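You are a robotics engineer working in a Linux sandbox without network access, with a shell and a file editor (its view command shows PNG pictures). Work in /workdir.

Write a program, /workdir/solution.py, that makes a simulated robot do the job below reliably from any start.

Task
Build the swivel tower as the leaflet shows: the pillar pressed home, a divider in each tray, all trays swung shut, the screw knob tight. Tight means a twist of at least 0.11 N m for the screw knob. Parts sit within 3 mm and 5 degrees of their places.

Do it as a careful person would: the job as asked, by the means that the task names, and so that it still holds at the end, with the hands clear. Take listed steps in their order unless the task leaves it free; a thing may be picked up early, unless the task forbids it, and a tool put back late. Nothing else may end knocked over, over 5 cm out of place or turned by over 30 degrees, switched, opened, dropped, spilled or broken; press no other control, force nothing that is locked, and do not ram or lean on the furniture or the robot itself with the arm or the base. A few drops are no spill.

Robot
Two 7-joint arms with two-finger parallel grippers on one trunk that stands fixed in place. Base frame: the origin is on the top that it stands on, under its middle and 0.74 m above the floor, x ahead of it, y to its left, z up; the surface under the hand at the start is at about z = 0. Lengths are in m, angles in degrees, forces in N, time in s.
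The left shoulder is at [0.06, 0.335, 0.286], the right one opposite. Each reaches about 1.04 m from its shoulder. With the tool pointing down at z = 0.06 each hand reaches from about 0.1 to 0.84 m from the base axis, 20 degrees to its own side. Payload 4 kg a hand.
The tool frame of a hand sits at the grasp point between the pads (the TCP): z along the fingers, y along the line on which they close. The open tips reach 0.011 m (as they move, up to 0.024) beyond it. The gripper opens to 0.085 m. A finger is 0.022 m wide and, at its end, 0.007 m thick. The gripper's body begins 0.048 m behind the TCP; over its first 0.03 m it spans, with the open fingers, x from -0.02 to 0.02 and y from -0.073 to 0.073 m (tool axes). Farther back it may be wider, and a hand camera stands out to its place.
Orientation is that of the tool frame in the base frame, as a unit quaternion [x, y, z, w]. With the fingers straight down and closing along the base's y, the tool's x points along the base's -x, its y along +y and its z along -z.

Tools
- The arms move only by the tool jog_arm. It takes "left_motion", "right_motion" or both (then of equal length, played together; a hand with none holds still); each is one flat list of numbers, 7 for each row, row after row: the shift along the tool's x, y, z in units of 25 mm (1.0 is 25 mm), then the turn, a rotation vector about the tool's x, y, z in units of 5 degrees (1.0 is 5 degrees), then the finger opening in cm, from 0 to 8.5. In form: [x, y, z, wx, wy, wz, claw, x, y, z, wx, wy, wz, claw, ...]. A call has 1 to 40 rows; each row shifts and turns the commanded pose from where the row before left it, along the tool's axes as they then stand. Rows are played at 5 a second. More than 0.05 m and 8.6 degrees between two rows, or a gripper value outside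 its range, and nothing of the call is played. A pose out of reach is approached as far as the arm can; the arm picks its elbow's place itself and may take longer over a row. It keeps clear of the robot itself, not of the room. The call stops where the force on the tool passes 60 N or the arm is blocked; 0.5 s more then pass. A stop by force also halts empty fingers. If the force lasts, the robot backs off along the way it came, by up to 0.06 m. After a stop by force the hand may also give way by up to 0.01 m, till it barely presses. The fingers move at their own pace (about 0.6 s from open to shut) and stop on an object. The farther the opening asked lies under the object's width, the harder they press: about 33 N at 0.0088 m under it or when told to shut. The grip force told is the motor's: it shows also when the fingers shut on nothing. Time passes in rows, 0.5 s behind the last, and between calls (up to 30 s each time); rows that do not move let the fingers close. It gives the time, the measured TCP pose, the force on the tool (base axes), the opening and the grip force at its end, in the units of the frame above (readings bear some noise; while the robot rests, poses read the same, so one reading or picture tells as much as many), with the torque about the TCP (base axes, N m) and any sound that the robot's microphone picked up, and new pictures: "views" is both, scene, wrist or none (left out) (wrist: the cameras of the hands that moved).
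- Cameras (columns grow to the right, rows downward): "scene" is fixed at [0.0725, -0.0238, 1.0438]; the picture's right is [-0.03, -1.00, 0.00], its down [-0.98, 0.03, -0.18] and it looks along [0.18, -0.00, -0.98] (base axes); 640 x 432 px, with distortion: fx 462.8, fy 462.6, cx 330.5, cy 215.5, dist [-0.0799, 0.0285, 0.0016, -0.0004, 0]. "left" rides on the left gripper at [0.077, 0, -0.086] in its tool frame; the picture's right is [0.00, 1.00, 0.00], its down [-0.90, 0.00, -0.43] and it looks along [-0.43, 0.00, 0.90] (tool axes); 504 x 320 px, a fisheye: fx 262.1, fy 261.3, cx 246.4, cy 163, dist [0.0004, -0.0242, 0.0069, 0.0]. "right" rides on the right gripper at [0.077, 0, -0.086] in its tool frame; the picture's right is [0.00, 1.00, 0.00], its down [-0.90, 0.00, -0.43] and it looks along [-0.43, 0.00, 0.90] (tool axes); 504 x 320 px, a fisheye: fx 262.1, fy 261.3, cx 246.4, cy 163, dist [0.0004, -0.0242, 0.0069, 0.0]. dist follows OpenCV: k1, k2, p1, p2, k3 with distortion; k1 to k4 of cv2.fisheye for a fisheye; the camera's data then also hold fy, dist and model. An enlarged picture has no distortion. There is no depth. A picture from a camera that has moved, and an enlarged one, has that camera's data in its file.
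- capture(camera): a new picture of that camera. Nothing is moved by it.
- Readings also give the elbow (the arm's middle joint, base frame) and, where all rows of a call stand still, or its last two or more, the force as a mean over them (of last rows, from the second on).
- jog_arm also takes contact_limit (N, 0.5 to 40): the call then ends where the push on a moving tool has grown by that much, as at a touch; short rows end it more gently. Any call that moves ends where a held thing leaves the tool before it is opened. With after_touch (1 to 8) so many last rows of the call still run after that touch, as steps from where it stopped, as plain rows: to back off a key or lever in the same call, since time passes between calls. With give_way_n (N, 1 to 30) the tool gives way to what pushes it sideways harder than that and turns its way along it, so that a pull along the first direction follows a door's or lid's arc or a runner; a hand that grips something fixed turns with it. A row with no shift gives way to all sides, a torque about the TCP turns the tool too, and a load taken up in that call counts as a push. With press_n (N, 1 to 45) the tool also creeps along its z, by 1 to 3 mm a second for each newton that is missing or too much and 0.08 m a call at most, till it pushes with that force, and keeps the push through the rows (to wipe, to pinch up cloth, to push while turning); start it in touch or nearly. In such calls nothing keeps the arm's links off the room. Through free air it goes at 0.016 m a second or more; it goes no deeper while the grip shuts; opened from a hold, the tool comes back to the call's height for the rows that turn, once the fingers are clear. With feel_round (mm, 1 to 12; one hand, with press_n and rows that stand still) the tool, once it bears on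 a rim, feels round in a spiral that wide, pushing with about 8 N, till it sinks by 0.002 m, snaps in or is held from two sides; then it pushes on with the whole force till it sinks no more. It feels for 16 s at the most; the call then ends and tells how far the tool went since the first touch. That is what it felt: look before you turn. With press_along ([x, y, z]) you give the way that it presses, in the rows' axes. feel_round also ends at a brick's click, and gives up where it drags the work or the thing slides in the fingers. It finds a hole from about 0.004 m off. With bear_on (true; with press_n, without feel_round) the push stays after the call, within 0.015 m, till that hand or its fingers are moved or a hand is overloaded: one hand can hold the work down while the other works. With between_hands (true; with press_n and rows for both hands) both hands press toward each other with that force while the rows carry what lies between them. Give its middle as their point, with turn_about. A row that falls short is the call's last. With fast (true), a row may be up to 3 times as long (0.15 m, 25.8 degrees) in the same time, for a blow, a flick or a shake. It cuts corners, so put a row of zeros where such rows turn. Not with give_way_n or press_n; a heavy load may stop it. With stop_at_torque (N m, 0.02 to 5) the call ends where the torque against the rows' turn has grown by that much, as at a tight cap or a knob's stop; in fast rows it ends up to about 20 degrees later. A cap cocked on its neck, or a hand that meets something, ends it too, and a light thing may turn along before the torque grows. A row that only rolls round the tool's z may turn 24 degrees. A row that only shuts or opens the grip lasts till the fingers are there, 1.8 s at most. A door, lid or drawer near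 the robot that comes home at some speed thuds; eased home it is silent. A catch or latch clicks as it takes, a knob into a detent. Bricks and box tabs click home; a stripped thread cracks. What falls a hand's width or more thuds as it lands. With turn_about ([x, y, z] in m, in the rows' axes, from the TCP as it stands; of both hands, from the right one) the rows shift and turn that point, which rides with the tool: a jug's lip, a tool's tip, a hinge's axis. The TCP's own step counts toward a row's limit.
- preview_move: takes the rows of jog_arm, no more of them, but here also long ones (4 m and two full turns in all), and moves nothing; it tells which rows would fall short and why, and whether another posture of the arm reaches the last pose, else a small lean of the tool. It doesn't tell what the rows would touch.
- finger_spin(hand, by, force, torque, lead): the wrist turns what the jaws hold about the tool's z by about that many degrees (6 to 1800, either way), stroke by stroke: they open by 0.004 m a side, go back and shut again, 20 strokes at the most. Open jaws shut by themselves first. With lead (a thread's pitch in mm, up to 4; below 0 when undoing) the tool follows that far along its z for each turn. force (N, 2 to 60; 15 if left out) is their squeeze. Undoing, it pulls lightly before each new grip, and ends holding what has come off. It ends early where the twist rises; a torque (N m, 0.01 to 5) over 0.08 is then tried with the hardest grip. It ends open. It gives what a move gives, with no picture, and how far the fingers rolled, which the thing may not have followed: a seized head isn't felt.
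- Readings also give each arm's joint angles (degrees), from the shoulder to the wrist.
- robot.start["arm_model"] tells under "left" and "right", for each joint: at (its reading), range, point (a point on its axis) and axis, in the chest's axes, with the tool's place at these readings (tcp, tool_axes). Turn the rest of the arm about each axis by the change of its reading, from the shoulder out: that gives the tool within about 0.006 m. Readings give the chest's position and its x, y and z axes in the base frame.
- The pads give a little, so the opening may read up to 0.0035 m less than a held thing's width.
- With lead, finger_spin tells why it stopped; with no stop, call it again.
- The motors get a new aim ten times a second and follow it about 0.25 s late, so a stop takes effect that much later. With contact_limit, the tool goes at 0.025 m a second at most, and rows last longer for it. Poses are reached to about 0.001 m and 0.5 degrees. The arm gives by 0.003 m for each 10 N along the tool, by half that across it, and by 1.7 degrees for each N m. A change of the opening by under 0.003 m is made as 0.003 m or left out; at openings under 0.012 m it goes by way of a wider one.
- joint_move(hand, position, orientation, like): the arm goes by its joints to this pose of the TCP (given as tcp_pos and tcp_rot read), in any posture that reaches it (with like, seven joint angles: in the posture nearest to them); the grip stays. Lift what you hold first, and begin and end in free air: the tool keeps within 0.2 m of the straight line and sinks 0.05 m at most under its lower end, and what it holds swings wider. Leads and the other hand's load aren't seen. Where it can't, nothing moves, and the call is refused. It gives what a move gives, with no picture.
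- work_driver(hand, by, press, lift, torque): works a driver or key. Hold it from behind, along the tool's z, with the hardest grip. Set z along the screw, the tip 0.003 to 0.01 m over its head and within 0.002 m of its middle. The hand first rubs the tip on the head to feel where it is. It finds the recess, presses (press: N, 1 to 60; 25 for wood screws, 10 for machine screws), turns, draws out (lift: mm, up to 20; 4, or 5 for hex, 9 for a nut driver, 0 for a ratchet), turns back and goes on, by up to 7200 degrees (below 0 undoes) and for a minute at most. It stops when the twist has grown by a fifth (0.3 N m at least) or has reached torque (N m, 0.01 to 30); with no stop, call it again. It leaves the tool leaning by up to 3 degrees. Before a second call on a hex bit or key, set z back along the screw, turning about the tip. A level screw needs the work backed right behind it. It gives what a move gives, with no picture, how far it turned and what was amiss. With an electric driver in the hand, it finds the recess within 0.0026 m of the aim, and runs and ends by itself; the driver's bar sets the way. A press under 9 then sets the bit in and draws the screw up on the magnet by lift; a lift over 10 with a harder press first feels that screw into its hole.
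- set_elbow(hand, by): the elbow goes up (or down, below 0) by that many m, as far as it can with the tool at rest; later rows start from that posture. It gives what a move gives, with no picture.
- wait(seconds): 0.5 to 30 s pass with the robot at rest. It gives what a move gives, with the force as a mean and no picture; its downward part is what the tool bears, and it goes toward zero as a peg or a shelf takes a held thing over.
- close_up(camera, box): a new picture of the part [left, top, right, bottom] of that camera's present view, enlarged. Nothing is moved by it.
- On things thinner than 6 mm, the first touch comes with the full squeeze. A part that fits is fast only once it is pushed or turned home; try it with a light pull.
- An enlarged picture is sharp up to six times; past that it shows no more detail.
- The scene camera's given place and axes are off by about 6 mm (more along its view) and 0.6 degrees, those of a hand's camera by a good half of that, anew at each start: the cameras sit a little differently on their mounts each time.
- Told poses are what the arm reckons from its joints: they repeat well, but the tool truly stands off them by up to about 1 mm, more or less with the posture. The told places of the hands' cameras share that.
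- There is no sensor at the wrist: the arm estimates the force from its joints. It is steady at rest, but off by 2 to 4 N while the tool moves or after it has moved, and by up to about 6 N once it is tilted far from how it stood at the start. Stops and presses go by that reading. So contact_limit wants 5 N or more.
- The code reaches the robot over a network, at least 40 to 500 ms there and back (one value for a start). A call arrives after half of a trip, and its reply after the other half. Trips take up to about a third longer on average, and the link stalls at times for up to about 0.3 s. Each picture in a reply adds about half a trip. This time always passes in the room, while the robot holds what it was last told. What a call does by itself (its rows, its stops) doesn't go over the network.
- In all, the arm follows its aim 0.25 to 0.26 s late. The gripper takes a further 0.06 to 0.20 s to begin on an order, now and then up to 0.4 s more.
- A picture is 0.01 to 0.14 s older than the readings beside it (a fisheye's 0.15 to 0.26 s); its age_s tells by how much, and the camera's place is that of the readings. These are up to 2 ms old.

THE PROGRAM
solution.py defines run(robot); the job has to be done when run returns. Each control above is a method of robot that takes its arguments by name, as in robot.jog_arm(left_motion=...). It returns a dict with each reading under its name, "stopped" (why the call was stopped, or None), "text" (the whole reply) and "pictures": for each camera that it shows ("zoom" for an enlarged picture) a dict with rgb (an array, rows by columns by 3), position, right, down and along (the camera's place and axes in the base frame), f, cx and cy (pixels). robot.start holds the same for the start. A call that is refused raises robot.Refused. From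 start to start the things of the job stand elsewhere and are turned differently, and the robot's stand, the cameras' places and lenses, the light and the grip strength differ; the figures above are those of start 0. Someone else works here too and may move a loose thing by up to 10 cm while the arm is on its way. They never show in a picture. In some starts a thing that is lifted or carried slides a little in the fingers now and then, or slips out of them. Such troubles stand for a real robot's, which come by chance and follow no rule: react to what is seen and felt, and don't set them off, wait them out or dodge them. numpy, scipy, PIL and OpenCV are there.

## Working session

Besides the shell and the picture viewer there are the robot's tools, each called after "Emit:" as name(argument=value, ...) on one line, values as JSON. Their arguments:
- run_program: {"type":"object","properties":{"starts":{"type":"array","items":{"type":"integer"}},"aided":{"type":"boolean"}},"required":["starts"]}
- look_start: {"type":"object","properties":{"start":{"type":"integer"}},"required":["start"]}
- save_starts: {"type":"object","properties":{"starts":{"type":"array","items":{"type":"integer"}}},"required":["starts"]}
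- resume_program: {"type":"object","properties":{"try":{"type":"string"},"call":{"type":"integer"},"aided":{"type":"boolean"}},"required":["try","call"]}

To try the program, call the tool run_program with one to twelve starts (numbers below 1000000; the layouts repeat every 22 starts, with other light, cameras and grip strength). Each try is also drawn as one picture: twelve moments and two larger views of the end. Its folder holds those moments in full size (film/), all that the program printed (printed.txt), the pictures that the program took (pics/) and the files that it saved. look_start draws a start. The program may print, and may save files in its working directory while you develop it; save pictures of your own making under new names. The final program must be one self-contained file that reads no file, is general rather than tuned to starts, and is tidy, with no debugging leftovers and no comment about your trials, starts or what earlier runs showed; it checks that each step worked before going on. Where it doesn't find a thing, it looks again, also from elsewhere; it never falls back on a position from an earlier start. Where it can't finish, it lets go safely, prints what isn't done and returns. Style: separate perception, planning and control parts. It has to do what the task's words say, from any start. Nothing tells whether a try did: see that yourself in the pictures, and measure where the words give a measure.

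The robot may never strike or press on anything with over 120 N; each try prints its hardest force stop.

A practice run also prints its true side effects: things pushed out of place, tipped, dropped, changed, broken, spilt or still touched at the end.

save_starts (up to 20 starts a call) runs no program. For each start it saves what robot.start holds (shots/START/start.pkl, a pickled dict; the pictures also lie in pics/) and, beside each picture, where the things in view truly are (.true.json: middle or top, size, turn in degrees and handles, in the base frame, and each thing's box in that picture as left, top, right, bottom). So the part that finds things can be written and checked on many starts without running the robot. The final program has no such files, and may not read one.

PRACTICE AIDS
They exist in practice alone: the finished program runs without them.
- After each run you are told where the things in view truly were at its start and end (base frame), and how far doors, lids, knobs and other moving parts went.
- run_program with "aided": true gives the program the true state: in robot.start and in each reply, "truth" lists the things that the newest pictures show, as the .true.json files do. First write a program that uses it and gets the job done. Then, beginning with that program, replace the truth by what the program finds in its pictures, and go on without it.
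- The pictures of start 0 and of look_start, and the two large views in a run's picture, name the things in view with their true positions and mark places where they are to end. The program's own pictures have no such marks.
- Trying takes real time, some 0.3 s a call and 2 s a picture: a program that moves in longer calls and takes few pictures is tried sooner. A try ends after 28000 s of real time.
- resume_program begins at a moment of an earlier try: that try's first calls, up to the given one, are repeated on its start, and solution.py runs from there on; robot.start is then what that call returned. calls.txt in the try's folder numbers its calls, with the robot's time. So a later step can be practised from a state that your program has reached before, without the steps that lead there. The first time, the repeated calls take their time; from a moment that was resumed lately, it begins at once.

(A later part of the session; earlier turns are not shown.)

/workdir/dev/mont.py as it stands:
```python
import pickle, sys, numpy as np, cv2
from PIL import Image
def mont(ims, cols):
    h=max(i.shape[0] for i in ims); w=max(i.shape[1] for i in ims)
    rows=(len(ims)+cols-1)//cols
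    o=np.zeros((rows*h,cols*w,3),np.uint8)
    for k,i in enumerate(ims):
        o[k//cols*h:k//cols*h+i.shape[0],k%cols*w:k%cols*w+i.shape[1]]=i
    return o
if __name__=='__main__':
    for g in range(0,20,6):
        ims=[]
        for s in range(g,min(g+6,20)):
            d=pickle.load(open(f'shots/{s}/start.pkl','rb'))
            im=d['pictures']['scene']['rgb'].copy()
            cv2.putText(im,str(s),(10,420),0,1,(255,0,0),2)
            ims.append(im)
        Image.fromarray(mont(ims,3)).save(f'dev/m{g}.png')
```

```bash
cd /workdir && cat src/30_perception.py
```

```text
# ======================================================================================
# Perception
# ======================================================================================

@dataclass
class Body:
    """A shape at a pose."""
    shape: Shape
    pose: np.ndarray

    def solids(self):
        return [solid.moved(self.pose) for solid in self.shape.solids]


class Mount:
    """How a camera truly sits against its told place, and how well that is known."""

    def __init__(self, place_doubt, angle_doubt):
        self.error = np.eye(4)
        self.weight = np.diag(np.repeat([place_doubt, np.radians(angle_doubt)], 3) ** -2.0)


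class View:
    """A picture with its camera; `cover` holds the solids of the hand that carries it."""

    def __init__(self, picture, mount, cover=()):
        self.picture, self.mount, self.cover = picture, mount, list(cover)
        self.told = shift(*picture["position"])
        self.told[:3, :3] = Rotation.from_matrix(
            np.array([picture[axis] for axis in ("right", "down", "along")]).T).as_matrix()
        rgb = cv2.GaussianBlur(picture["rgb"].astype(np.float32), (0, 0), 0.6)
        self.colours = np.dstack([rgb, rgb.min(2)])
        self.size = np.array(rgb.shape[1::-1])

    @property
    def pose(self):
        return self.told @ self.mount.error

    def project(self, points):
        """The pixels of points, and whether they lie in the picture."""
        picture, pose = self.picture, self.pose
        p = (points - pose[:3, 3]) @ pose[:3, :3]
        flat = p[..., :2] / np.maximum(p[..., 2:], 1e-3)
        square = (flat ** 2).sum(-1, keepdims=True) + 1e-12
        if picture.get("model") == "fisheye":
            angle = np.arctan(np.sqrt(square))
            bend = np.polyval([*picture["dist"][::-1], 1], angle ** 2)
            flat = flat * angle * bend / np.sqrt(square)
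        elif picture.get("dist") is not None:
            k1, k2, p1, p2, k3 = picture["dist"]
            flat = (flat * (np.polyval([k3, k2, k1, 1], square) + 2 * flat @ [[p2], [p1]])
                    + square * [p2, p1])
        focal = [picture["f"], picture.get("fy", picture["f"])]
        pixels = flat * focal + [picture["cx"], picture["cy"]]
        inside = (pixels > 2).all(-1) & (pixels < self.size - 3).all(-1) & (square[..., 0] < 3.2)
        return pixels, inside

    def visible(self, points, solids=()):
        seen, eye = self.project(points)[1], self.pose[:3, 3]
        for solid in [*self.cover, *solids]:
            seen &= ~solid.hides(eye, points)
        return seen

    def read(self, pixels):
        """Red, green, blue and whiteness at a two-dimensional array of pixels."""
        return cv2.remap(self.colours, pixels.astype(np.float32), None, cv2.INTER_LINEAR,
                         borderMode=cv2.BORDER_REPLICATE)

    def colour(self, points, solids=()):
        """The median colour of the points in sight, or None if most are hidden."""
        seen = self.visible(points, solids)
        if seen.mean() < 0.5:
            return None
        return np.median(self.read(self.project(points[seen])[0][None])[0, :, :3], axis=0)


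class EdgeTrace:
    """The edges that a view shows across the visible samples of a body's outline."""
    STEP = 0.5

    def __init__(self, body, view, solids):
        self.view, self.body = view, body
        eye = place(inv(body.pose), view.pose[:3, 3])
        samples = body.shape.samples(eye)
        points = place(body.pose, samples[:, :3])
        seen = view.visible(points, [*solids, *body.solids()])
        along = samples[:, 3:6] @ body.pose[:3, :3].T
        pixels = view.project(points)[0]
        slope = np.stack([view.project(points + 1e-5 * axis)[0] - pixels
                          for axis in np.eye(3)], -1) / 1e-5
        tangent = np.einsum("nij,nj->ni", slope, along)
        seen &= norm(tangent, axis=1) > 0.2 * norm(slope[:, 0], axis=1)
        self.total, self.count = len(samples), int(seen.sum())
        self.local, self.white = samples[seen, :3], samples[seen, 6]
        self.points, self.pixels, self.tangent = points[seen], pixels[seen], unit(tangent[seen])
        self.normal = self.tangent[:, ::-1] * [-1, 1]
        self.pull = np.einsum("ni,nij->nj", self.normal, slope[seen])

    def response(self, pose):
        """How far each edge moves, in pixels, per step of whatever has that pose."""
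        pull = self.pull @ pose[:3, :3]
        return np.c_[pull, np.cross(place(inv(pose), self.points), pull)]

    def scan(self, reach):
        """Finds the edges within `reach` pixels: their offsets and strengths."""
        ticks = np.arange(-np.ceil(reach / self.STEP) - 3, np.ceil(reach / self.STEP) + 4)
        across = self.pixels[:, None] + (ticks * self.STEP)[:, None] * self.normal[:, None]
        left, middle, right = (self.view.read(across + side * self.tangent[:, None])
                               for side in (-1, 0, 1))
        colour = (left + middle + right) / 3
        rise = colour[:, 2:] - colour[:, :-2]
        slant = norm((right - left)[:, 1:-1, :3], axis=2) / 2 / np.sqrt(3)
        size = np.where(self.white[:, None] == 0, norm(rise[..., :3], axis=2) / np.sqrt(3),
                        np.maximum(rise[..., 3] * -self.white[:, None], 0))
        before, peak, after = size[:, :-2], size[:, 1:-1], size[:, 2:]
        contrast = peak / (colour[:, 2:-2, :3].mean(2) + 25)
        strength = contrast ** 2 / (contrast ** 2 + 0.05 ** 2)
        strength *= peak ** 2 / (peak ** 2 + (2 * slant[:, 1:-1]) ** 2 + 1e-6)
        self.strength = np.where((peak > before) & (peak >= after), strength, 0)
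        bend = np.minimum(before - 2 * peak + after, -1e-6)
        self.offset = (ticks[2:-2] + np.clip((before - after) / (2 * bend), -1, 1)) * self.STEP

    def nearest(self, blur):
        """For each sample, the offset and the weight of the likeliest edge."""
        weight = self.strength * np.exp(-0.5 * (self.offset / blur[:, None]) ** 2)
        best = np.arange(self.count), weight.argmax(1)
        return self.offset[best], weight[best]

    def blur(self, doubt):
        """A doubt in metres as pixels."""
        return np.hypot(norm(self.pull, axis=1) * doubt, 0.6)

    def votes(self, steps, doubt):
        """The support of the edges for each of some small steps of the body."""
        moves = self.response(self.body.pose) @ steps.T
        self.scan(min(abs(moves).max(), 80) + 1)
        sigma = np.median(self.blur(doubt)) / self.STEP
        spread = cv2.GaussianBlur(self.strength.astype(np.float32), (2 * int(3 * sigma) + 1, 1),
                                  sigma) * sigma * np.sqrt(2 * np.pi)
        width = spread.shape[1]
        index = np.clip(np.rint(moves / self.STEP).astype(int) + width // 2, 0, width - 1)
        return np.take_along_axis(np.minimum(spread, 1), index, 1).sum(0)


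def traces_of(body, views, solids):
    traces = (EdgeTrace(body, view, solids) for view in views)
    return [trace for trace in traces if trace.count >= 6]


def in_metres(six):
    """Three lengths in millimetres and three angles in degrees as metres and radians."""
    return np.array(six, float) * np.repeat([MM, np.pi / 180], 3)


def search(body, views, span, solids=(), ticks=15):
    """Moves a body to the best place on a grid of steps within `span` (mm and degrees)."""
    span = in_metres(span)
    axes = [np.linspace(-s, s, ticks) if s else [0] for s in span]
    steps = np.array(list(itertools.product(*axes)))
    doubt = max(span[:3].max(), 0.04 * span[3:].max()) / (ticks - 1)
    traces = traces_of(body, views, solids)
    if traces:
        votes = sum(trace.votes(steps, doubt) for trace in traces)
        votes *= 1 - 0.03 * ((steps / np.maximum(span, 1e-9)) ** 2).sum(1)
        body.pose = body.pose @ nudge(steps[votes.argmax()])


def refine(bodies, views, freedom, solids=(), mounts=(), doubts=(1.0, 0.6, 0.4, 0.25)):
    """Fits bodies to the edges next to their outlines, and with them the given mounts.

    `freedom` tells how far a body may be off along and about its axes (mm and degrees).
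    """
    size = 6 * (len(bodies) + len(mounts))
    stiffness = np.diag(np.maximum(in_metres(freedom), 1e-7) ** -2.0)
    starts = [body.pose for body in bodies] + [mount.error for mount in mounts]
    priors = [stiffness] * len(bodies) + [mount.weight for mount in mounts]
    for doubt in doubts:
        matrix, vector = np.zeros((size, size)), np.zeros(size)
        now = [body.pose for body in bodies] + [mount.error for mount in mounts]
        for k, prior in enumerate(priors):
            matrix[6 * k:6 * k + 6, 6 * k:6 * k + 6] = prior
            vector[6 * k:6 * k + 6] = prior @ step_between(now[k], starts[k])
        for k, body in enumerate(bodies):
            others = [s for other in bodies if other is not body for s in other.solids()]
            for trace in traces_of(body, views, [*solids, *others]):
                blur = trace.blur(doubt * MM)
                trace.scan(2.5 * blur.max())
                offset, weight = trace.nearest(blur)
                rows = np.zeros((trace.count, size))
                rows[:, 6 * k:6 * k + 6] = trace.response(body.pose)
                if trace.view.mount in mounts:
                    m = 6 * (len(bodies) + mounts.index(trace.view.mount))
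                    rows[:, m:m + 6] = -trace.response(trace.view.pose)
                weight = weight / trace.blur(0.3 * MM) ** 2
                matrix += rows.T @ (rows * weight[:, None])
                vector += rows.T @ (offset * weight)
        step = np.linalg.solve(matrix, vector).reshape(-1, 6)
        for body, change in zip(bodies, step):
            body.pose = body.pose @ nudge(change)
        for mount, change in zip(mounts, step[len(bodies):]):
            mount.error = mount.error @ nudge(change)


def support(body, view, solids=()):
    """The share of a body's visible outline that lies on edges, and the share that is visible."""
    trace = EdgeTrace(body, view, solids)
    if trace.count < 6:
        return 0.0, 0.0
    blur = trace.blur(0.4 * MM)
    trace.scan(2 * blur.max())
    return trace.nearest(blur)[1].mean(), trace.count / trace.total


def agreement(body, views, solids=()):
    """The mean support of the two best views that show enough of a body."""
    shares = [share for share, seen in (support(body, view, solids) for view in views) if seen > 0.4]
    return np.mean(sorted(shares)[-2:]) if shares else 0.0


def hue_of(body, views, samples):
    """The hue and the saturation at some samples of a body, from all views that show them."""
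    colours = [view.colour(place(body.pose, samples[:, :3])) for view in views]
    colours = [colour / (colour.max() + 10) for colour in colours if colour is not None]
    if not colours:
        return 0.0, 0.0
    hue, saturation, _ = colorsys.rgb_to_hsv(*np.median(colours, axis=0))
    return 360 * hue, saturation


class Plan:
    """The directions of the edges that some views show, laid out on a level plane."""
    CELL = 2 * MM

    def __init__(self, views, height, region, solids=()):
        self.corner, far = np.array(region, float)
        coarse = np.ceil((far - self.corner) / (4 * self.CELL)).astype(int)
        x, y = (self.corner[k] + (4 * np.arange(coarse[k]) + 1.5) * self.CELL for k in (0, 1))
        points = np.dstack([*np.meshgrid(x, y), np.full(coarse[::-1], height)])
        total, self.field = 1e-3, 0
        for view in views:
            pixels = view.project(points)[0]
            detail = np.minimum(*(norm(np.gradient(pixels, axis=k), axis=2) for k in (0, 1))) / 4
            weight = view.visible(points, solids) * np.minimum(detail, 1.3) ** 3
            weight = cv2.resize(cv2.erode(weight, None), None, fx=4, fy=4)[..., None]
            colour = view.read(cv2.resize(pixels, None, fx=4, fy=4))[..., :3]
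            colour = cv2.GaussianBlur(np.log(colour + 20), (0, 0), 0.6)
            dx, dy = (cv2.Sobel(colour, -1, *order, scale=0.125) for order in ((1, 0), (0, 1)))
            xx, yy, xy = (cv2.transform(product, np.ones((1, 3)) / 3)
                          for product in (dx * dx, dy * dy, dx * dy))
            self.field += weight * np.dstack([yy - xx, -2 * xy]) / (xx + yy + 0.03 ** 2)[..., None]
            total += weight
        self.field = (self.field / total).astype(np.float32)

    def template(self, outline, yaw):
        """The cells of a turned outline and the directions expected there."""
        cells = np.rint(place(turn_z(yaw), outline[:, :3])[:, :2] / self.CELL).astype(int)
        x, y = place(turn_z(yaw), outline[:, 3:6]).T[:2]
        return cells, np.c_[x * x - y * y, 2 * x * y] / len(outline)

    def match(self, outline, yaw):
        """How well a turned outline fits at each cell."""
        cells, directions = self.template(outline, yaw)
        half = abs(cells).max()
        kernel = np.zeros((2 * half + 1, 2 * half + 1, 2), np.float32)
        np.add.at(kernel, (cells[:, 1] + half, cells[:, 0] + half), directions)
        return sum(cv2.filter2D(self.field[..., k], -1, kernel[..., k],
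                                borderType=cv2.BORDER_CONSTANT) for k in (0, 1))

    def peaks(self, outline, yaws, count):
        """The poses at which an outline fits best, the best first."""
        scores = np.array([self.match(outline, yaw) for yaw in yaws])
        best = scores.max(0)
        rows, columns = np.nonzero((best == cv2.dilate(best, np.ones((15, 15)))) & (best > 0.15))
        order = np.argsort(-best[rows, columns])[:count]
        return [shift(*self.corner + np.array([c, r]) * self.CELL)
                @ turn_z(yaws[scores[:, r, c].argmax()])
                for r, c in zip(rows[order], columns[order])]

    def heading(self, outline, pose):
        """The pose, turned on the spot to where an outline fits best."""
        centre = np.rint((pose[:2, 3] - self.corner) / self.CELL).astype(int)

        def score(yaw):
            cells, directions = self.template(outline, yaw)
            column, row = np.clip(cells + centre, 0, np.array(self.field.shape[1::-1]) - 1).T
            return (self.field[row, column] * directions).sum()

        return shift(*pose[:3, 3]) @ turn_z(max(range(0, 360, 3), key=score))


class Finder:
    """Finds the parts that stand on the table, within a region that some views show."""

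    def __init__(self, views, region, solids=()):
        self.views, self.region, self.solids, self.plans = views, region, list(solids), {}

    def plan(self, height):
        if height not in self.plans:
            self.plans[height] = Plan(self.views, height * MM, self.region, self.solids)
        return self.plans[height]

    def settle(self, shape, pose, turning=4):
        """A body fitted on the table near a pose, and how well the views agree with it."""
        body = Body(shape, pose)
        views = sorted((view for view in self.views if view.visible(pose[None, :3, 3]).all()),
                       key=lambda view: norm(view.pose[:3, 3] - pose[:3, 3])
                       / view.picture["f"])[:4] or self.views
        search(body, views, (3, 3, 0, 0, 0, turning), self.solids, ticks=7)
        refine([body], views, (3, 3, 0, 0, 0, turning), self.solids, doubts=(0.8, 0.5, 0.3))
        return agreement(body, views, self.solids), body

    @staticmethod
    def best(found, least):
        score, body = max(found, key=lambda item: item[0], default=(0, None))
        return body if score >= least else None

    def rims(self):
        return [Body(RIM, pose) for pose in self.plan(24).peaks(TRAY_RIM, [0], 5)]

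    def trays(self):
        """The trays by their colours."""
        plan, found = self.plan(24), {name: [] for name in TRAY_ORDER}
        for pose in plan.peaks(TRAY_RIM, [0], 9):
            score, body = self.settle(TRAY, plan.heading(TRAY_SLEEVE, pose))
            hue, saturation = hue_of(body, self.views, arc(18, 3))
            name = min(TRAY_HUES, key=lambda name: abs(wrap(TRAY_HUES[name] - hue)))
            if saturation > 0.2:
                found[name].append((score, body))
        return {name: self.best(items, 0.45) for name, items in found.items()}

    def lid(self):
        plan = self.plan(6)
        poses = [plan.heading(np.vstack(LID.edges[:-1]), pose)
                 for pose in plan.peaks(arc(42, 7), [0], 9)]
        found = [self.settle(LID, pose) for pose in poses]
        return self.best([(score, body) for score, body in found
                          if 15 < hue_of(body, self.views, arc(26, 7))[0] < 50], 0.55)

    def foot(self):
        square = rectangle(125, 125, 15, corner=14.5)
        centre = shift(*-np.array(FOOT_MIDDLE) * MM)
        return self.best([self.settle(FOOT, pose @ turn_z(quarter) @ centre)
                          for pose in self.plan(15).peaks(square, range(0, 90, 5), 3)
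                          for quarter in range(0, 360, 90)], 0.5)

    def rack(self):
        tops = np.vstack([line((-37, y, 28), (37, y, 28)) for y in range(-52, 53, 26)])
        return self.best([self.settle(RACK, pose)
                          for pose in self.plan(28).peaks(tops, range(0, 180, 6), 4)], 0.45)

    def stand(self):
        """The pillar's stand, with the pillar on it."""
        return self.best([self.settle(STAND, pose, 8)
                          for pose in self.plan(6).peaks(STAND_OUTLINE, range(0, 90, 10), 8)], 0.4)

    def knob(self):
        found = []
        for pose in self.plan(15).peaks(KNOB_CAP, [0], 10):
            score, body = self.settle(KNOB, pose, 0)
            hue, saturation = hue_of(body, self.views, arc(10, 19, spacing=2))
            if -25 < wrap(hue) < 23 and 0.1 < saturation < 0.7:
                found.append((score, body))
        return self.best(found, 0.3)
```

```bash
cd /workdir && cat src/40_planning.py
```

```text
# ======================================================================================
# Planning
# ======================================================================================

@dataclass
class Kind:
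    """A kind of part: its shape and the ways to hold it."""
    shape: Shape
    width: float        # the opening that holds it
    opening: float      # the opening that goes round it
    grips: list         # (tool pose in the part's frame, cost)
    turns: tuple = (0,)  # turns about its z that leave it the same


def grip(point, yaw, lean, depth, width):
    """A tool pose whose pads close on `point` (mm), the tips `depth` mm beyond it."""
    return (shift(*np.array(point) * MM) @ turn_z(yaw) @ turn_y(lean)
            @ shift(z=finger_reach(width) - depth * MM) @ DOWN)


def round_grips(height, depth, width, leans):
    """Grips from all sides on something round that stands on the part's axis."""
    return [(grip((0, 0, height), yaw, lean, depth, width), abs(lean) / 25)
            for yaw in range(0, 360, 15) for lean in leans]


def wall_grips():
    """Grips on a tray's wall, between its sleeve, ribs and handle."""
    return [(turn_z(angle - 90) @ grip((0, 39.4, 17), yaw, lean, 7, 4.5 * MM), abs(lean) / 25)
            for angle in (-62, -45, -30, 32, 50, 130, 148, 210, 225, 242)
            for yaw in (0, 180) for lean in (0, 12, -12, 24, -24, 35, -35)]


def divider_grips():
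    """Grips on a divider's top edge; those that lean keep the knuckles off the rod."""
    ways = ((0, 0), (16, 6), (13, 12), (10, 17), (6, 24), (0, 30))
    return [(grip((side * offset + np.tan(np.radians(side * lean)) * 4, 0, 16), yaw,
                  side * yaw_sign * lean, 4, 3 * MM), lean / 40 + offset / 40)
            for offset, lean in ways for side in (1, -1) for yaw, yaw_sign in ((0, 1), (180, -1))]


ANY_TURN = tuple(range(0, 360, 15))
KINDS = {
    "pillar": Kind(PILLAR, 16 * MM, 40 * MM, round_grips(103, 12, 16 * MM, (0, 15, -15, 28, -28)),
                   ANY_TURN),
    "tray": Kind(TRAY, 4.5 * MM, 18 * MM, wall_grips()),
    "divider": Kind(DIVIDER, 3 * MM, 14 * MM, divider_grips(), (0, 180)),
    "lid": Kind(LID, 17 * MM, 36 * MM, round_grips(18, 8, 17 * MM, (0,))
                + round_grips(19, 4, 17 * MM, (18, -18, 32, -32))),
    "knob": Kind(KNOB, 28 * MM, 44 * MM, round_grips(15, 7, 28 * MM, (0,))
                 + round_grips(15, 5, 28 * MM, (18, -18, 33, -33, 45, -45)), ANY_TURN),
}


class Chain:
    """The kinematics of one arm."""
    WRIST = 0.3095

    def __init__(self, model, chest):
        self.zero, self.limits = np.radians(model["at"]), np.radians(model["range"])
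        self.points = place(chest, model["point"])
        self.axes = unit(np.array(model["axis"]) @ chest[:3, :3].T)
        tool = shift(*model["tcp"])
        tool[:3, :3] = Rotation.from_matrix(np.array(model["tool_axes"]).T).as_matrix()
        self.tool = chest @ tool
        self.base, self.shoulder = shift(*self.points[0, :2]), self.points[1]
        self.upper = norm(self.points[3] - self.points[1])
        self.fore = norm(self.points[5] - self.points[3])

    def forward(self, joints):
        """The tool's pose, the Jacobian and the elbow's place."""
        rotation, offset, points, axes = np.eye(3), np.zeros(3), [], []
        for point, axis, angle in zip(self.points, self.axes, joints - self.zero):
            points.append(rotation @ point + offset)
            axes.append(rotation @ axis)
            rotation = rotation @ cv2.Rodrigues(axis * angle)[0]
            offset = points[-1] - rotation @ point
        pose = shift(*offset)
        pose[:3, :3] = rotation
        pose = pose @ self.tool
        return pose, np.c_[np.cross(axes, pose[:3, 3] - points), axes].T, points[3]

    def follow(self, joints, poses):
        """The joints along a path, moved as little as can be, as the arm does it.

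        Returns the last joints and the elbow's places, or None if a joint nears its end.
        """
        elbows = []
        for pose in poses:
            for _ in range(6):
                now, jacobian, elbow = self.forward(joints)
                turned = cv2.Rodrigues(pose[:3, :3] @ now[:3, :3].T)[0].ravel()
                error = np.r_[pose[:3, 3] - now[:3, 3], turned]
                joints = joints + jacobian.T @ np.linalg.solve(
                    jacobian @ jacobian.T + 1e-5 * np.eye(6), error)
                if norm(error) < 0.01:
                    break
            else:
                return None
            room = np.degrees(np.minimum(joints - self.limits[:, 0], self.limits[:, 1] - joints))
            if (room < self.least_room(len(elbows))).any():
                return None
            elbows.append(elbow)
        return joints, np.array(elbows)

    @staticmethod
    def least_room(row):
        """The degrees that each joint keeps from its end; it may start nearer than that."""
        return np.array([5, 4, 5, 15, 5, 3, 6]) * np.where([0, 0, 0, 1, 0, 0, 0], 0.2, 1) * min(
            (row - 3) / 8, 1)

    def wrist(self, pose):
        return pose[:3, 3] - self.WRIST * pose[:3, 2]

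    def roll(self, pose):
        """About the angle of the last joint for a pose: 180 with the camera toward the base."""
        out = self.wrist(pose) - self.shoulder
        side = unit(np.cross([0, 0, 1], out))
        return np.degrees(np.arctan2(side @ -pose[:3, 0], -side @ pose[:3, 1]))

    def strain(self, pose):
        """How awkward a pose is with the elbow up: 0 is easy, inf is out of reach."""
        out = self.wrist(pose) - self.shoulder
        length = norm(out)
        if not 0.252 < length < self.upper + self.fore - 0.018:
            return np.inf
        along = (length ** 2 + self.upper ** 2 - self.fore ** 2) / (2 * length)
        up = unit(np.cross(out, np.cross([0, 0, 1], out)))
        forearm = out * (1 - along / length) - up * np.sqrt(self.upper ** 2 - along ** 2)
        bend = np.degrees(np.arccos(np.clip(unit(forearm) @ pose[:3, 2], -1, 1)))
        over = np.maximum([(0.29 - length) / 0.04, (length - 0.66) / 0.05, (bend - 98) / 12,
                           (abs(self.roll(pose)) - 140) / 25], 0)
        return np.inf if bend > 113 else float((over ** 2).sum())

    def balls(self, poses, elbows):
        """Balls (x, y, z, radius) that hold the arm and its hand at each pose of a path."""
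        poses, share = np.array(poses), np.linspace(0.2, 1, 5)[:, None, None]
        wrists = poses[:, :3, 3] - self.WRIST * poses[:, :3, 2]
        links = np.vstack([self.shoulder + share * (elbows - self.shoulder),
                           elbows + share * (wrists - elbows)]).reshape(-1, 3)
        hand = np.einsum("nij,kj->nki", poses[:, :3], np.c_[HAND_BALLS[:, :3], np.ones(len(HAND_BALLS))])
        return np.vstack([np.c_[links, np.full(len(links), 0.058)],
                          np.c_[hand.reshape(-1, 3), np.tile(HAND_BALLS[:, 3], len(poses))]])


HAND_BALLS = np.array([(0, 0, -250, 50), (0, 0, -195, 48), (0, 0, -135, 45), (55, 22, -158, 35),
                       (55, -22, -158, 35), (80, 0, -105, 27), (-38, 0, -105, 28), (0, 0, -80, 35),
                       (0, 48, -68, 28), (0, -48, -68, 28), (0, 0, -30, 32), (0, 0, 5, 22)]) * MM


def ball_gap(first, second):
    return (cdist(first[:, :3], second[:, :3]) - first[:, 3:] - second[:, 3]).min()


def glide(start, end, step=0.048, angle=8.3, extra_roll=0, pivot=None):
    """Poses from one pose to another: in a straight line, or in an arc round `pivot`."""
    axis = np.cross(start[:3, 2], end[:3, 2])
    swing = unit(axis) * np.arctan2(norm(axis), start[:3, 2] @ end[:3, 2])
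    roll = yaw_of(inv(turn(swing) @ start) @ end) + extra_roll
    a, b = start[:3, 3], end[:3, 3]
    stretch = 1 if pivot is None else 1.6
    count = int(max(1, np.ceil(stretch * norm(b - a) / step),
                    np.ceil(np.hypot(roll, np.degrees(norm(swing))) / angle)))
    poses = []
    for t in np.arange(1, count + 1) / count:
        pose = turn(swing * t) @ start @ turn_z(roll * t)
        pose[:3, 3] = a + (b - a) * t
        if pivot is not None:
            first, last = complex(*a[:2] - pivot), complex(*b[:2] - pivot)
            spot = first * (last / first) ** t
            pose[:2, 3] = pivot + [spot.real, spot.imag]
        poses.append(pose)
    return poses


def raised(pose, height):
    """The pose, lifted to at least that height."""
    return shift(z=max(height - pose[2, 3], 0)) @ pose


@dataclass
class Route:
    """A path for the tool, the joints at its end and the room that the arm sweeps."""
    poses: list
    joints: np.ndarray
    balls: np.ndarray


@dataclass
class Transfer:
    """A way to carry a part: which arm holds it how, and the pose that it is put to."""
    side: str
    grip: np.ndarray
    target: np.ndarray
    cost: float
    balls: np.ndarray = None


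def robot_solids(chains):
    """The fixed parts of the robot: the arms' bases and the camera pole."""
    solids = [cylinder(55, (0, 80)), box((-110, 75), (-30, 30), (0, 125)),
              cylinder(20, (0, 1000)).moved(shift(0.02) @ turn_y(-13))]
    for chain in chains.values():
        solids += [cylinder(50, (0, 200)).moved(chain.base),
                   cylinder(72, (200, 350)).moved(chain.base)]
    return solids


def bench_solids(bench):
    """What surrounds the work place, in the frame of the pillar's stand with the rack at -y.

    The leaflets lean behind stand and rack, a neighbour's things lie beyond the rack, and
    walls close the bench at the back and at its other end.
    """
    slope = shift(0.058) @ turn_y(36)
    solids = [box((0, 150), span, (0, 335)).moved(slope) for span in ((-190, 275), (-740, -295))]
    solids += [box((-230, 60), (-700, -280), (0, 80)), cylinder(24, (0, 46), (-80, 345)),
               box((-250, 250), (430, 800), (0, 40)), box((290, 400), (-1500, 1500), (0, 2000)),
               box((-1000, 400), (800, 900), (0, 2000))]
    return [solid.moved(bench) for solid in solids]


class Planner:
    """Chooses arms, grips and routes that keep clear of everything known."""
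    HOVER = 0.06

    def __init__(self, chains):
        self.chains, self.robot, self.bench = chains, robot_solids(chains), []
        self.skins = {}

    def skin(self, gap):
        """Points on the fingers and on the rest of the hand."""
        if gap not in self.skins:
            self.skins[gap] = [np.vstack([solid.surface(spacing) for solid in solids(gap)])
                               for solids, spacing in ((finger_solids, 7 * MM),
                                                       (hand_solids, 12 * MM))]
        return self.skins[gap]

    def crowding(self, pose, gap, things):
        """How near the hand comes to things at a pose: 0 is free, inf is too near."""
        fingers, hand = (place(pose, points) for points in self.skin(gap))
        balls = place(pose, HAND_BALLS[:, :3])

        def near(solids):
            return [s for s in solids if (s.distance(balls) - HAND_BALLS[:, 3]).min() < 0.045]

        things, fixed = near(things), near(self.robot + self.bench)
        spare = min(clearance(fingers, things) * 4 - 6 * MM, clearance(hand, things) - 4 * MM,
                    clearance(np.vstack([fingers, hand]), fixed) - 8 * MM, hand[:, 2].min() - 0.015)
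        return np.inf if spare < 0 else 2 * max(1 - spare / 0.015, 0) ** 2

    def trace(self, side, joints, poses):
        """The route along given poses, or None if the arm cannot follow them."""
        chain = self.chains[side]
        followed = chain.follow(joints, poses)
        if followed is None:
            return None
        balls = chain.balls(poses, followed[1])
        links = balls[:10 * len(poses)]
        if any((solid.distance(links[:, :3]) < links[:, 3]).any() for solid in self.bench):
            return None
        return Route(poses, followed[0], balls)

    def route(self, side, joints, start, end, things, load=None):
        """A route up, across and down; `load` holds points of a carried part in the tool frame."""
        chain = self.chains[side]
        body = HAND_BALLS if load is None else np.vstack([HAND_BALLS, np.c_[load, 0 * load[:, 0]]])
        solids = [*things, *self.bench, *self.robot]

        def clear(poses):
            centres = np.stack([place(pose, body[:, :3]) for pose in poses])
            return (centres[..., 2] - body[:, 3]).min() > 0.015 and all(
                (solid.distance(centres) - body[:, 3]).min() > 0.012 for solid in solids)

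        direct = yaw_of(inv(start) @ end)
        wanted = chain.roll(end) - chain.roll(start)
        first = 360 * round((wanted - direct) / 360)
        rolls = [first] + [first + turn for turn in (-360, 360) if abs(direct + first + turn) < 400]
        for roll, pivot in itertools.product(rolls, (None, chain.shoulder[:2])):
            for height in np.arange(max(start[2, 3], end[2, 3]), 0.5, 0.025):
                up, over = raised(start, height), raised(end, height)
                across = glide(up, over, extra_roll=roll, pivot=pivot)
                if clear(glide(up, over, 0.02, 12, roll, pivot)):
                    poses = glide(start, up) * (height > start[2, 3]) + across
                    route = self.trace(side, joints, poses + glide(over, end) * (height > end[2, 3]))
                    if route:
                        return route
                    break
        return None

    def choices(self, kind, source, target, things, arms, grips=None):
        """All transfers whose two ends are in reach and clear, the cheapest first."""
        crowded = {}

        def effort(side, pose):
            strain = self.chains[side].strain(pose)
            if strain == np.inf:
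                return strain
            key = np.round(pose, 4).__add__(0.0).tobytes()
            if key not in crowded:
                crowded[key] = self.crowding(pose, kind.opening, things)
            return strain + crowded[key]

        choices = []
        for (side, (_, now)), (held, cost) in itertools.product(arms.items(), grips or kind.grips):
            chain, pick = self.chains[side], source @ held
            cost += effort(side, pick) + abs(chain.roll(pick) - chain.roll(now)) / 600
            for angle in kind.turns if cost < np.inf else ():
                put = target @ turn_z(angle) @ held
                total = cost + effort(side, put) + abs(chain.roll(put) - chain.roll(pick)) / 600
                if total < np.inf:
                    choices.append(Transfer(side, held, target @ turn_z(angle), total))
        return sorted(choices, key=lambda choice: choice.cost)

    def rehearse(self, kind, source, choice, things, arms, lift):
        """Whether the arm can make a transfer from where it is; notes the room that it needs."""
        side, (joints, pose), balls = choice.side, arms[choice.side], []
        load = place(inv(choice.grip), load_points(kind))
        for part, above, carried in ((source, self.HOVER, None), (choice.target, lift, load)):
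            low = part @ choice.grip
            high = shift(z=above) @ low
            over = self.route(side, joints, pose, high, things, carried)
            dip = over and self.trace(side, over.joints, glide(high, low) + glide(low, high))
            if not dip:
                return False
            joints, pose = dip.joints, high
            balls += [over.balls, dip.balls]
        choice.balls = np.vstack(balls)
        return True


def load_points(kind):
    return np.vstack([solid.surface(0.025) for solid in kind.shape.solids])
```

```bash
cd /workdir; cat dev/util.py dev/layouts.py dev/lib1.py
```

```text
import pickle,sys,json,time; sys.path.insert(0,'/workdir/dev')
from core import *
from mont import mont; from PIL import Image
np.set_printoptions(precision=3,suppress=True,linewidth=200)
def save(ims,cols=3,f='/workdir/dev/v.png'): Image.fromarray(mont(ims,cols)).save(f)
def overlay(view,bodies,solids=(),scale=2,crop=None,label='',gain=1.0):
    im=cv2.resize(np.clip(view.picture['rgb']*gain,0,255).astype(np.uint8),None,fx=scale,fy=scale,interpolation=cv2.INTER_CUBIC)
    allp=[]
    for b in bodies:
        oth=[s for o in bodies if o is not b for s in o.solids()]
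        t=EdgeTrace(b,view,[*solids,*oth])
        if t.count<1: continue
        bl=t.blur(0.4*MM); t.scan(2*bl.max()); off,w=t.nearest(bl)
        for p,ww in zip(t.pixels,w):
            cv2.circle(im,tuple(np.rint(((p+0.5)*scale-0.5)*8).astype(int)),8,(0,255,0) if ww>0.4 else (255,0,255),-1,cv2.LINE_AA,3)
        allp.append(t.pixels)
    if crop and allp:
        c=(np.vstack(allp).min(0)+np.vstack(allp).max(0))/2*scale
        x,y=np.clip(c-crop/2,0,np.maximum(np.array(im.shape[1::-1])-crop,0)).astype(int); im=im[y:y+crop,x:x+crop].copy()
    cv2.putText(im,label,(4,16),0,0.5,(255,255,0),1)
    return im
OFF={'tower foot':(6.5,-8.5),'tower lid':(9.5,-11)}
def true_pose(t):
    off=OFF.get(t['name'],(0,-6.5) if 'tray' in t['name'] else (0,0))
    return shift(t['centre'][0],t['centre'][1],t['foot_top_z'][0])@turn_z(t['yaw'])@shift(off[0]*MM,off[1]*MM)
def shape_of(n):
    return TRAY if 'tray' in n else {'tower foot':FOOT,'tower lid':LID,'white pillar':PILLAR,'white divider':DIVIDER,'screw knob':KNOB}.get(n)
def zoom(path,mount=None):
    p=pickle.load(open(path,'rb'))
    cover=[s.moved(p['tool']) for s in hand_solids(p['gap'])+finger_solids(p['gap'])] if 'tool' in p else []
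    return View(p,mount or Mount(0.004,0.4),cover)
def fitdims(make,p0,items,doubts=(1.5,1,0.7,0.5,0.3,0.25,0.2,0.2),solids=(),prior=3.0):
    """items: (pose, view); make(p)->Shape with constant sample count"""
    p=np.array(p0,float)
    for d in doubts:
        A=np.eye(len(p))/prior**2; b=A@(np.array(p0)-p); ws=[]
        for pose,v in items:
            sh=make(p); t=EdgeTrace(Body(sh,pose),v,solids)
            if t.count<3: continue
            eye=place(inv(pose),v.pose[:3,3]); S=sh.samples(eye)[:,:3]
            idx=[np.argmin(norm(S-l,axis=1)) for l in t.local]
            bl=t.blur(d*MM); t.scan(2.5*bl.max()); off,w=t.nearest(bl); ws.append(w.mean())
            J=[]
            for k in range(len(p)):
                q=p.copy(); q[k]+=1e-4; S2=make(q).samples(eye)[:,:3]
                if len(S2)!=len(S): q[k]-=2e-4; S2=2*S-make(q).samples(eye)[:,:3]
                J.append((t.pull*((S2-S)[idx]@pose[:3,:3].T)).sum(1)/1e-4)
            J=np.array(J).T; w=w/t.blur(0.2*MM)**2
            A+=J.T@(J*w[:,None]); b+=J.T@(off*w)
        p+=np.linalg.solve(A,b)
    return p,np.sqrt(np.diag(inv(A))),np.array(ws)
import json,glob,pickle,numpy as np
def layout(s):
    th={}
    for f in sorted(glob.glob(f'/workdir/shots/{s}/pics/*.true.json')):
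        for t in json.load(open(f))['things']:
            k=t['name']
            if k=='white divider': k+=f"{t['centre'][1]:.3f}"
            th[k]=t
    return list(th.values())
def start(s): return pickle.load(open(f'/workdir/shots/{s}/start.pkl','rb'))
if __name__=='__main__':
    for s in range(20):
        L=layout(s); d=start(s)
        o=f"{s:2d} L{np.round(d['left_tcp_pos'],2).tolist()} R{np.round(d['right_tcp_pos'],2).tolist()} "
        for n in ['white pillar','tower foot','blue','green','yellow','orange','red','tower lid','screw knob','leaflet']:
            t=[t for t in L if t['name'].startswith(n)]
            o+=f"{n.split()[-1][:2]}"+(f"({t[0]['centre'][0]*100:.0f},{t[0]['centre'][1]*100:.0f},{t[0]['yaw']:.0f}) " if t else '(?) ')
        print(o)
import numpy as np, json, pickle
from scipy.spatial.transform import Rotation as Rot
from PIL import Image
np.set_printoptions(precision=4,suppress=True,linewidth=200)
def T(x=0,y=0,z=0):
    M=np.eye(4); M[:3,3]=x,y,z; return M
def R_(ax,d):
    M=np.eye(4); M[:3,:3]=Rot.from_euler(ax,d,degrees=True).as_matrix(); return M
def Rz(d): return R_('z',d)
def Ry(d): return R_('y',d)
def Rx(d): return R_('x',d)
DOWN=Ry(180)
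inv=np.linalg.inv
class Arm:
    def __init__(s,robot,h):
        s.r=robot; s.h=h; s.claw=8.5; s.read(robot.start); s.aim=s.pose.copy(); s.n=0
        s.sh=np.array([0.06,0.335 if h=='left' else -0.335])
    def read(s,r):
        s.last=r; h=s.h
        s.pose=T(*r[h+'_tcp_pos']); s.pose[:3,:3]=Rot.from_quat(r[h+'_tcp_rot']).as_matrix()
        s.f=np.array(r[h+'_wrist_force']); s.gap=r[h+'_finger_gap']; s.q=r[h+'_joint angles']
    def note(s,tag):
        r=s.last
        extra=[l for l in r['text'].split('\n') if not l.startswith(('left_','right_','chest','clock','left joints','right joints'))]
        print(f"{r['clock']:.1f} {tag}: p={s.pose[:3,3]} f={s.f} t={r[s.h+'_ft_torque']} gap={s.gap} g={r[s.h+'_grasp_force']} q7={s.q[6]}",*extra)
    def sync(s):
        e=s.aim[:3,3]-s.pose[:3,3]; s.aim[:3,3]=s.pose[:3,3]+np.clip(e,-0.0007,0.0007)
        w=Rot.from_matrix(s.aim[:3,:3]@s.pose[:3,:3].T).as_rotvec()
        s.aim[:3,:3]=Rot.from_rotvec(np.clip(w,-0.005,0.005)).as_matrix()@s.pose[:3,:3]
    def rows(s,poses,tag='',**kw):
        rows=[];c=s.aim
        for P in poses:
            D=inv(c)@P; rows.append(list(D[:3,3]/0.025)+list(np.degrees(Rot.from_matrix(D[:3,:3]).as_rotvec())/5)+[s.claw]); c=P
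        for i in range(0,len(rows),40):
            r=s.r.jog_arm(**{s.h+'_motion':[float(x) for q in rows[i:i+40] for x in q]},**kw); s.read(r)
            if r['stopped']: break
        s.aim=c.copy()
        s.sync()
        if tag or r['stopped'] or 'out of reach' in r['text']: s.note(tag)
        return r
    def seg(s,A,B,step=0.048,dq=0,rstep=8.3):
        za,zb=A[:3,2],B[:3,2]; ax=np.cross(za,zb); n=np.linalg.norm(ax)
        sw=ax/n*np.arctan2(n,za@zb) if n>1e-9 else np.zeros(3)
        M=(Rot.from_rotvec(sw).as_matrix()@A[:3,:3]).T@B[:3,:3]
        roll=np.degrees(np.arctan2(M[1,0],M[0,0]))+dq
        k=int(max(1,np.ceil(np.linalg.norm(B[:3,3]-A[:3,3])/step),np.ceil(np.hypot(roll,np.degrees(np.linalg.norm(sw)))/rstep)))
        out=[]
        for i in range(1,k+1):
            t=i/k; P=np.eye(4); P[:3,:3]=Rot.from_rotvec(sw*t).as_matrix()@A[:3,:3]; P=P@Rz(roll*t); P[:3,3]=A[:3,3]+(B[:3,3]-A[:3,3])*t; out.append(P)
        return out,roll
    def go(s,B,tag='',step=0.048,claw=None,rstep=8.3,**kw):
        if claw is not None: s.claw=claw
        return s.rows(s.seg(s.aim,B,step,rstep=rstep)[0],tag,**kw)
    def travel(s,B,z,tag='',claw=None):
        if claw is not None: s.claw=claw
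        A=s.aim; A1=A.copy(); A1[2,3]=max(z,A[2,3]); B1=B.copy(); B1[2,3]=max(z,B[2,3])
        az=lambda P:np.degrees(np.arctan2(*((P[:3,3]-0.31*P[:3,2])[:2]-s.sh)[::-1]))
        _,roll=s.seg(A1,B1)
        q=s.q[6]*(1 if s.h=='left' else -1)+roll+az(B1)-az(A1)
        dq=-360 if q>180 else 360 if q<-180 else 0
        return s.rows(s.seg(A,A1)[0]+s.seg(A1,B1,dq=dq)[0]+s.seg(B1,B)[0],tag)
    def grip(s,claw,tag=''):
        s.claw=claw; return s.rows([s.aim],tag)
    def shot(s,name,pt=None,size=0.15):
        C=s.pose@np.array([0.077,0,-0.086,1]); Rm=s.pose[:3,:3]
        if pt is None: box=[92,0,412,320]
        else:
            d=Rm.T@(np.array(pt)[:3]-C[:3]); x=d[1]; y=d@[-0.903,0,-0.43]; z=d@[-0.43,0,0.903]
            rr=np.hypot(x,y); th=np.arctan2(rr,z); u=246+262*th*x/rr; v=163+262*th*y/rr; w=262*size/2/np.linalg.norm(d)
            box=[max(0,u-w),max(0,v-w),min(504,u+w),min(320,v+w)]
        z=s.r.close_up(camera=s.h,box=[int(b) for b in box]); p=z['pictures']['zoom']; p['tool']=s.pose.copy(); p['truth']=z.get('truth'); p['gap']=s.gap
        Image.fromarray(p['rgb']).save(name+'.png'); pickle.dump(p,open(name+'.pkl','wb'))
        return p
def find(truth,name): return [t for t in truth if t['name']==name]
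def frame(t,off=(0,0)):
    return T(t['centre'][0],t['centre'][1],0)@Rz(t['yaw'])@T(*off)
```

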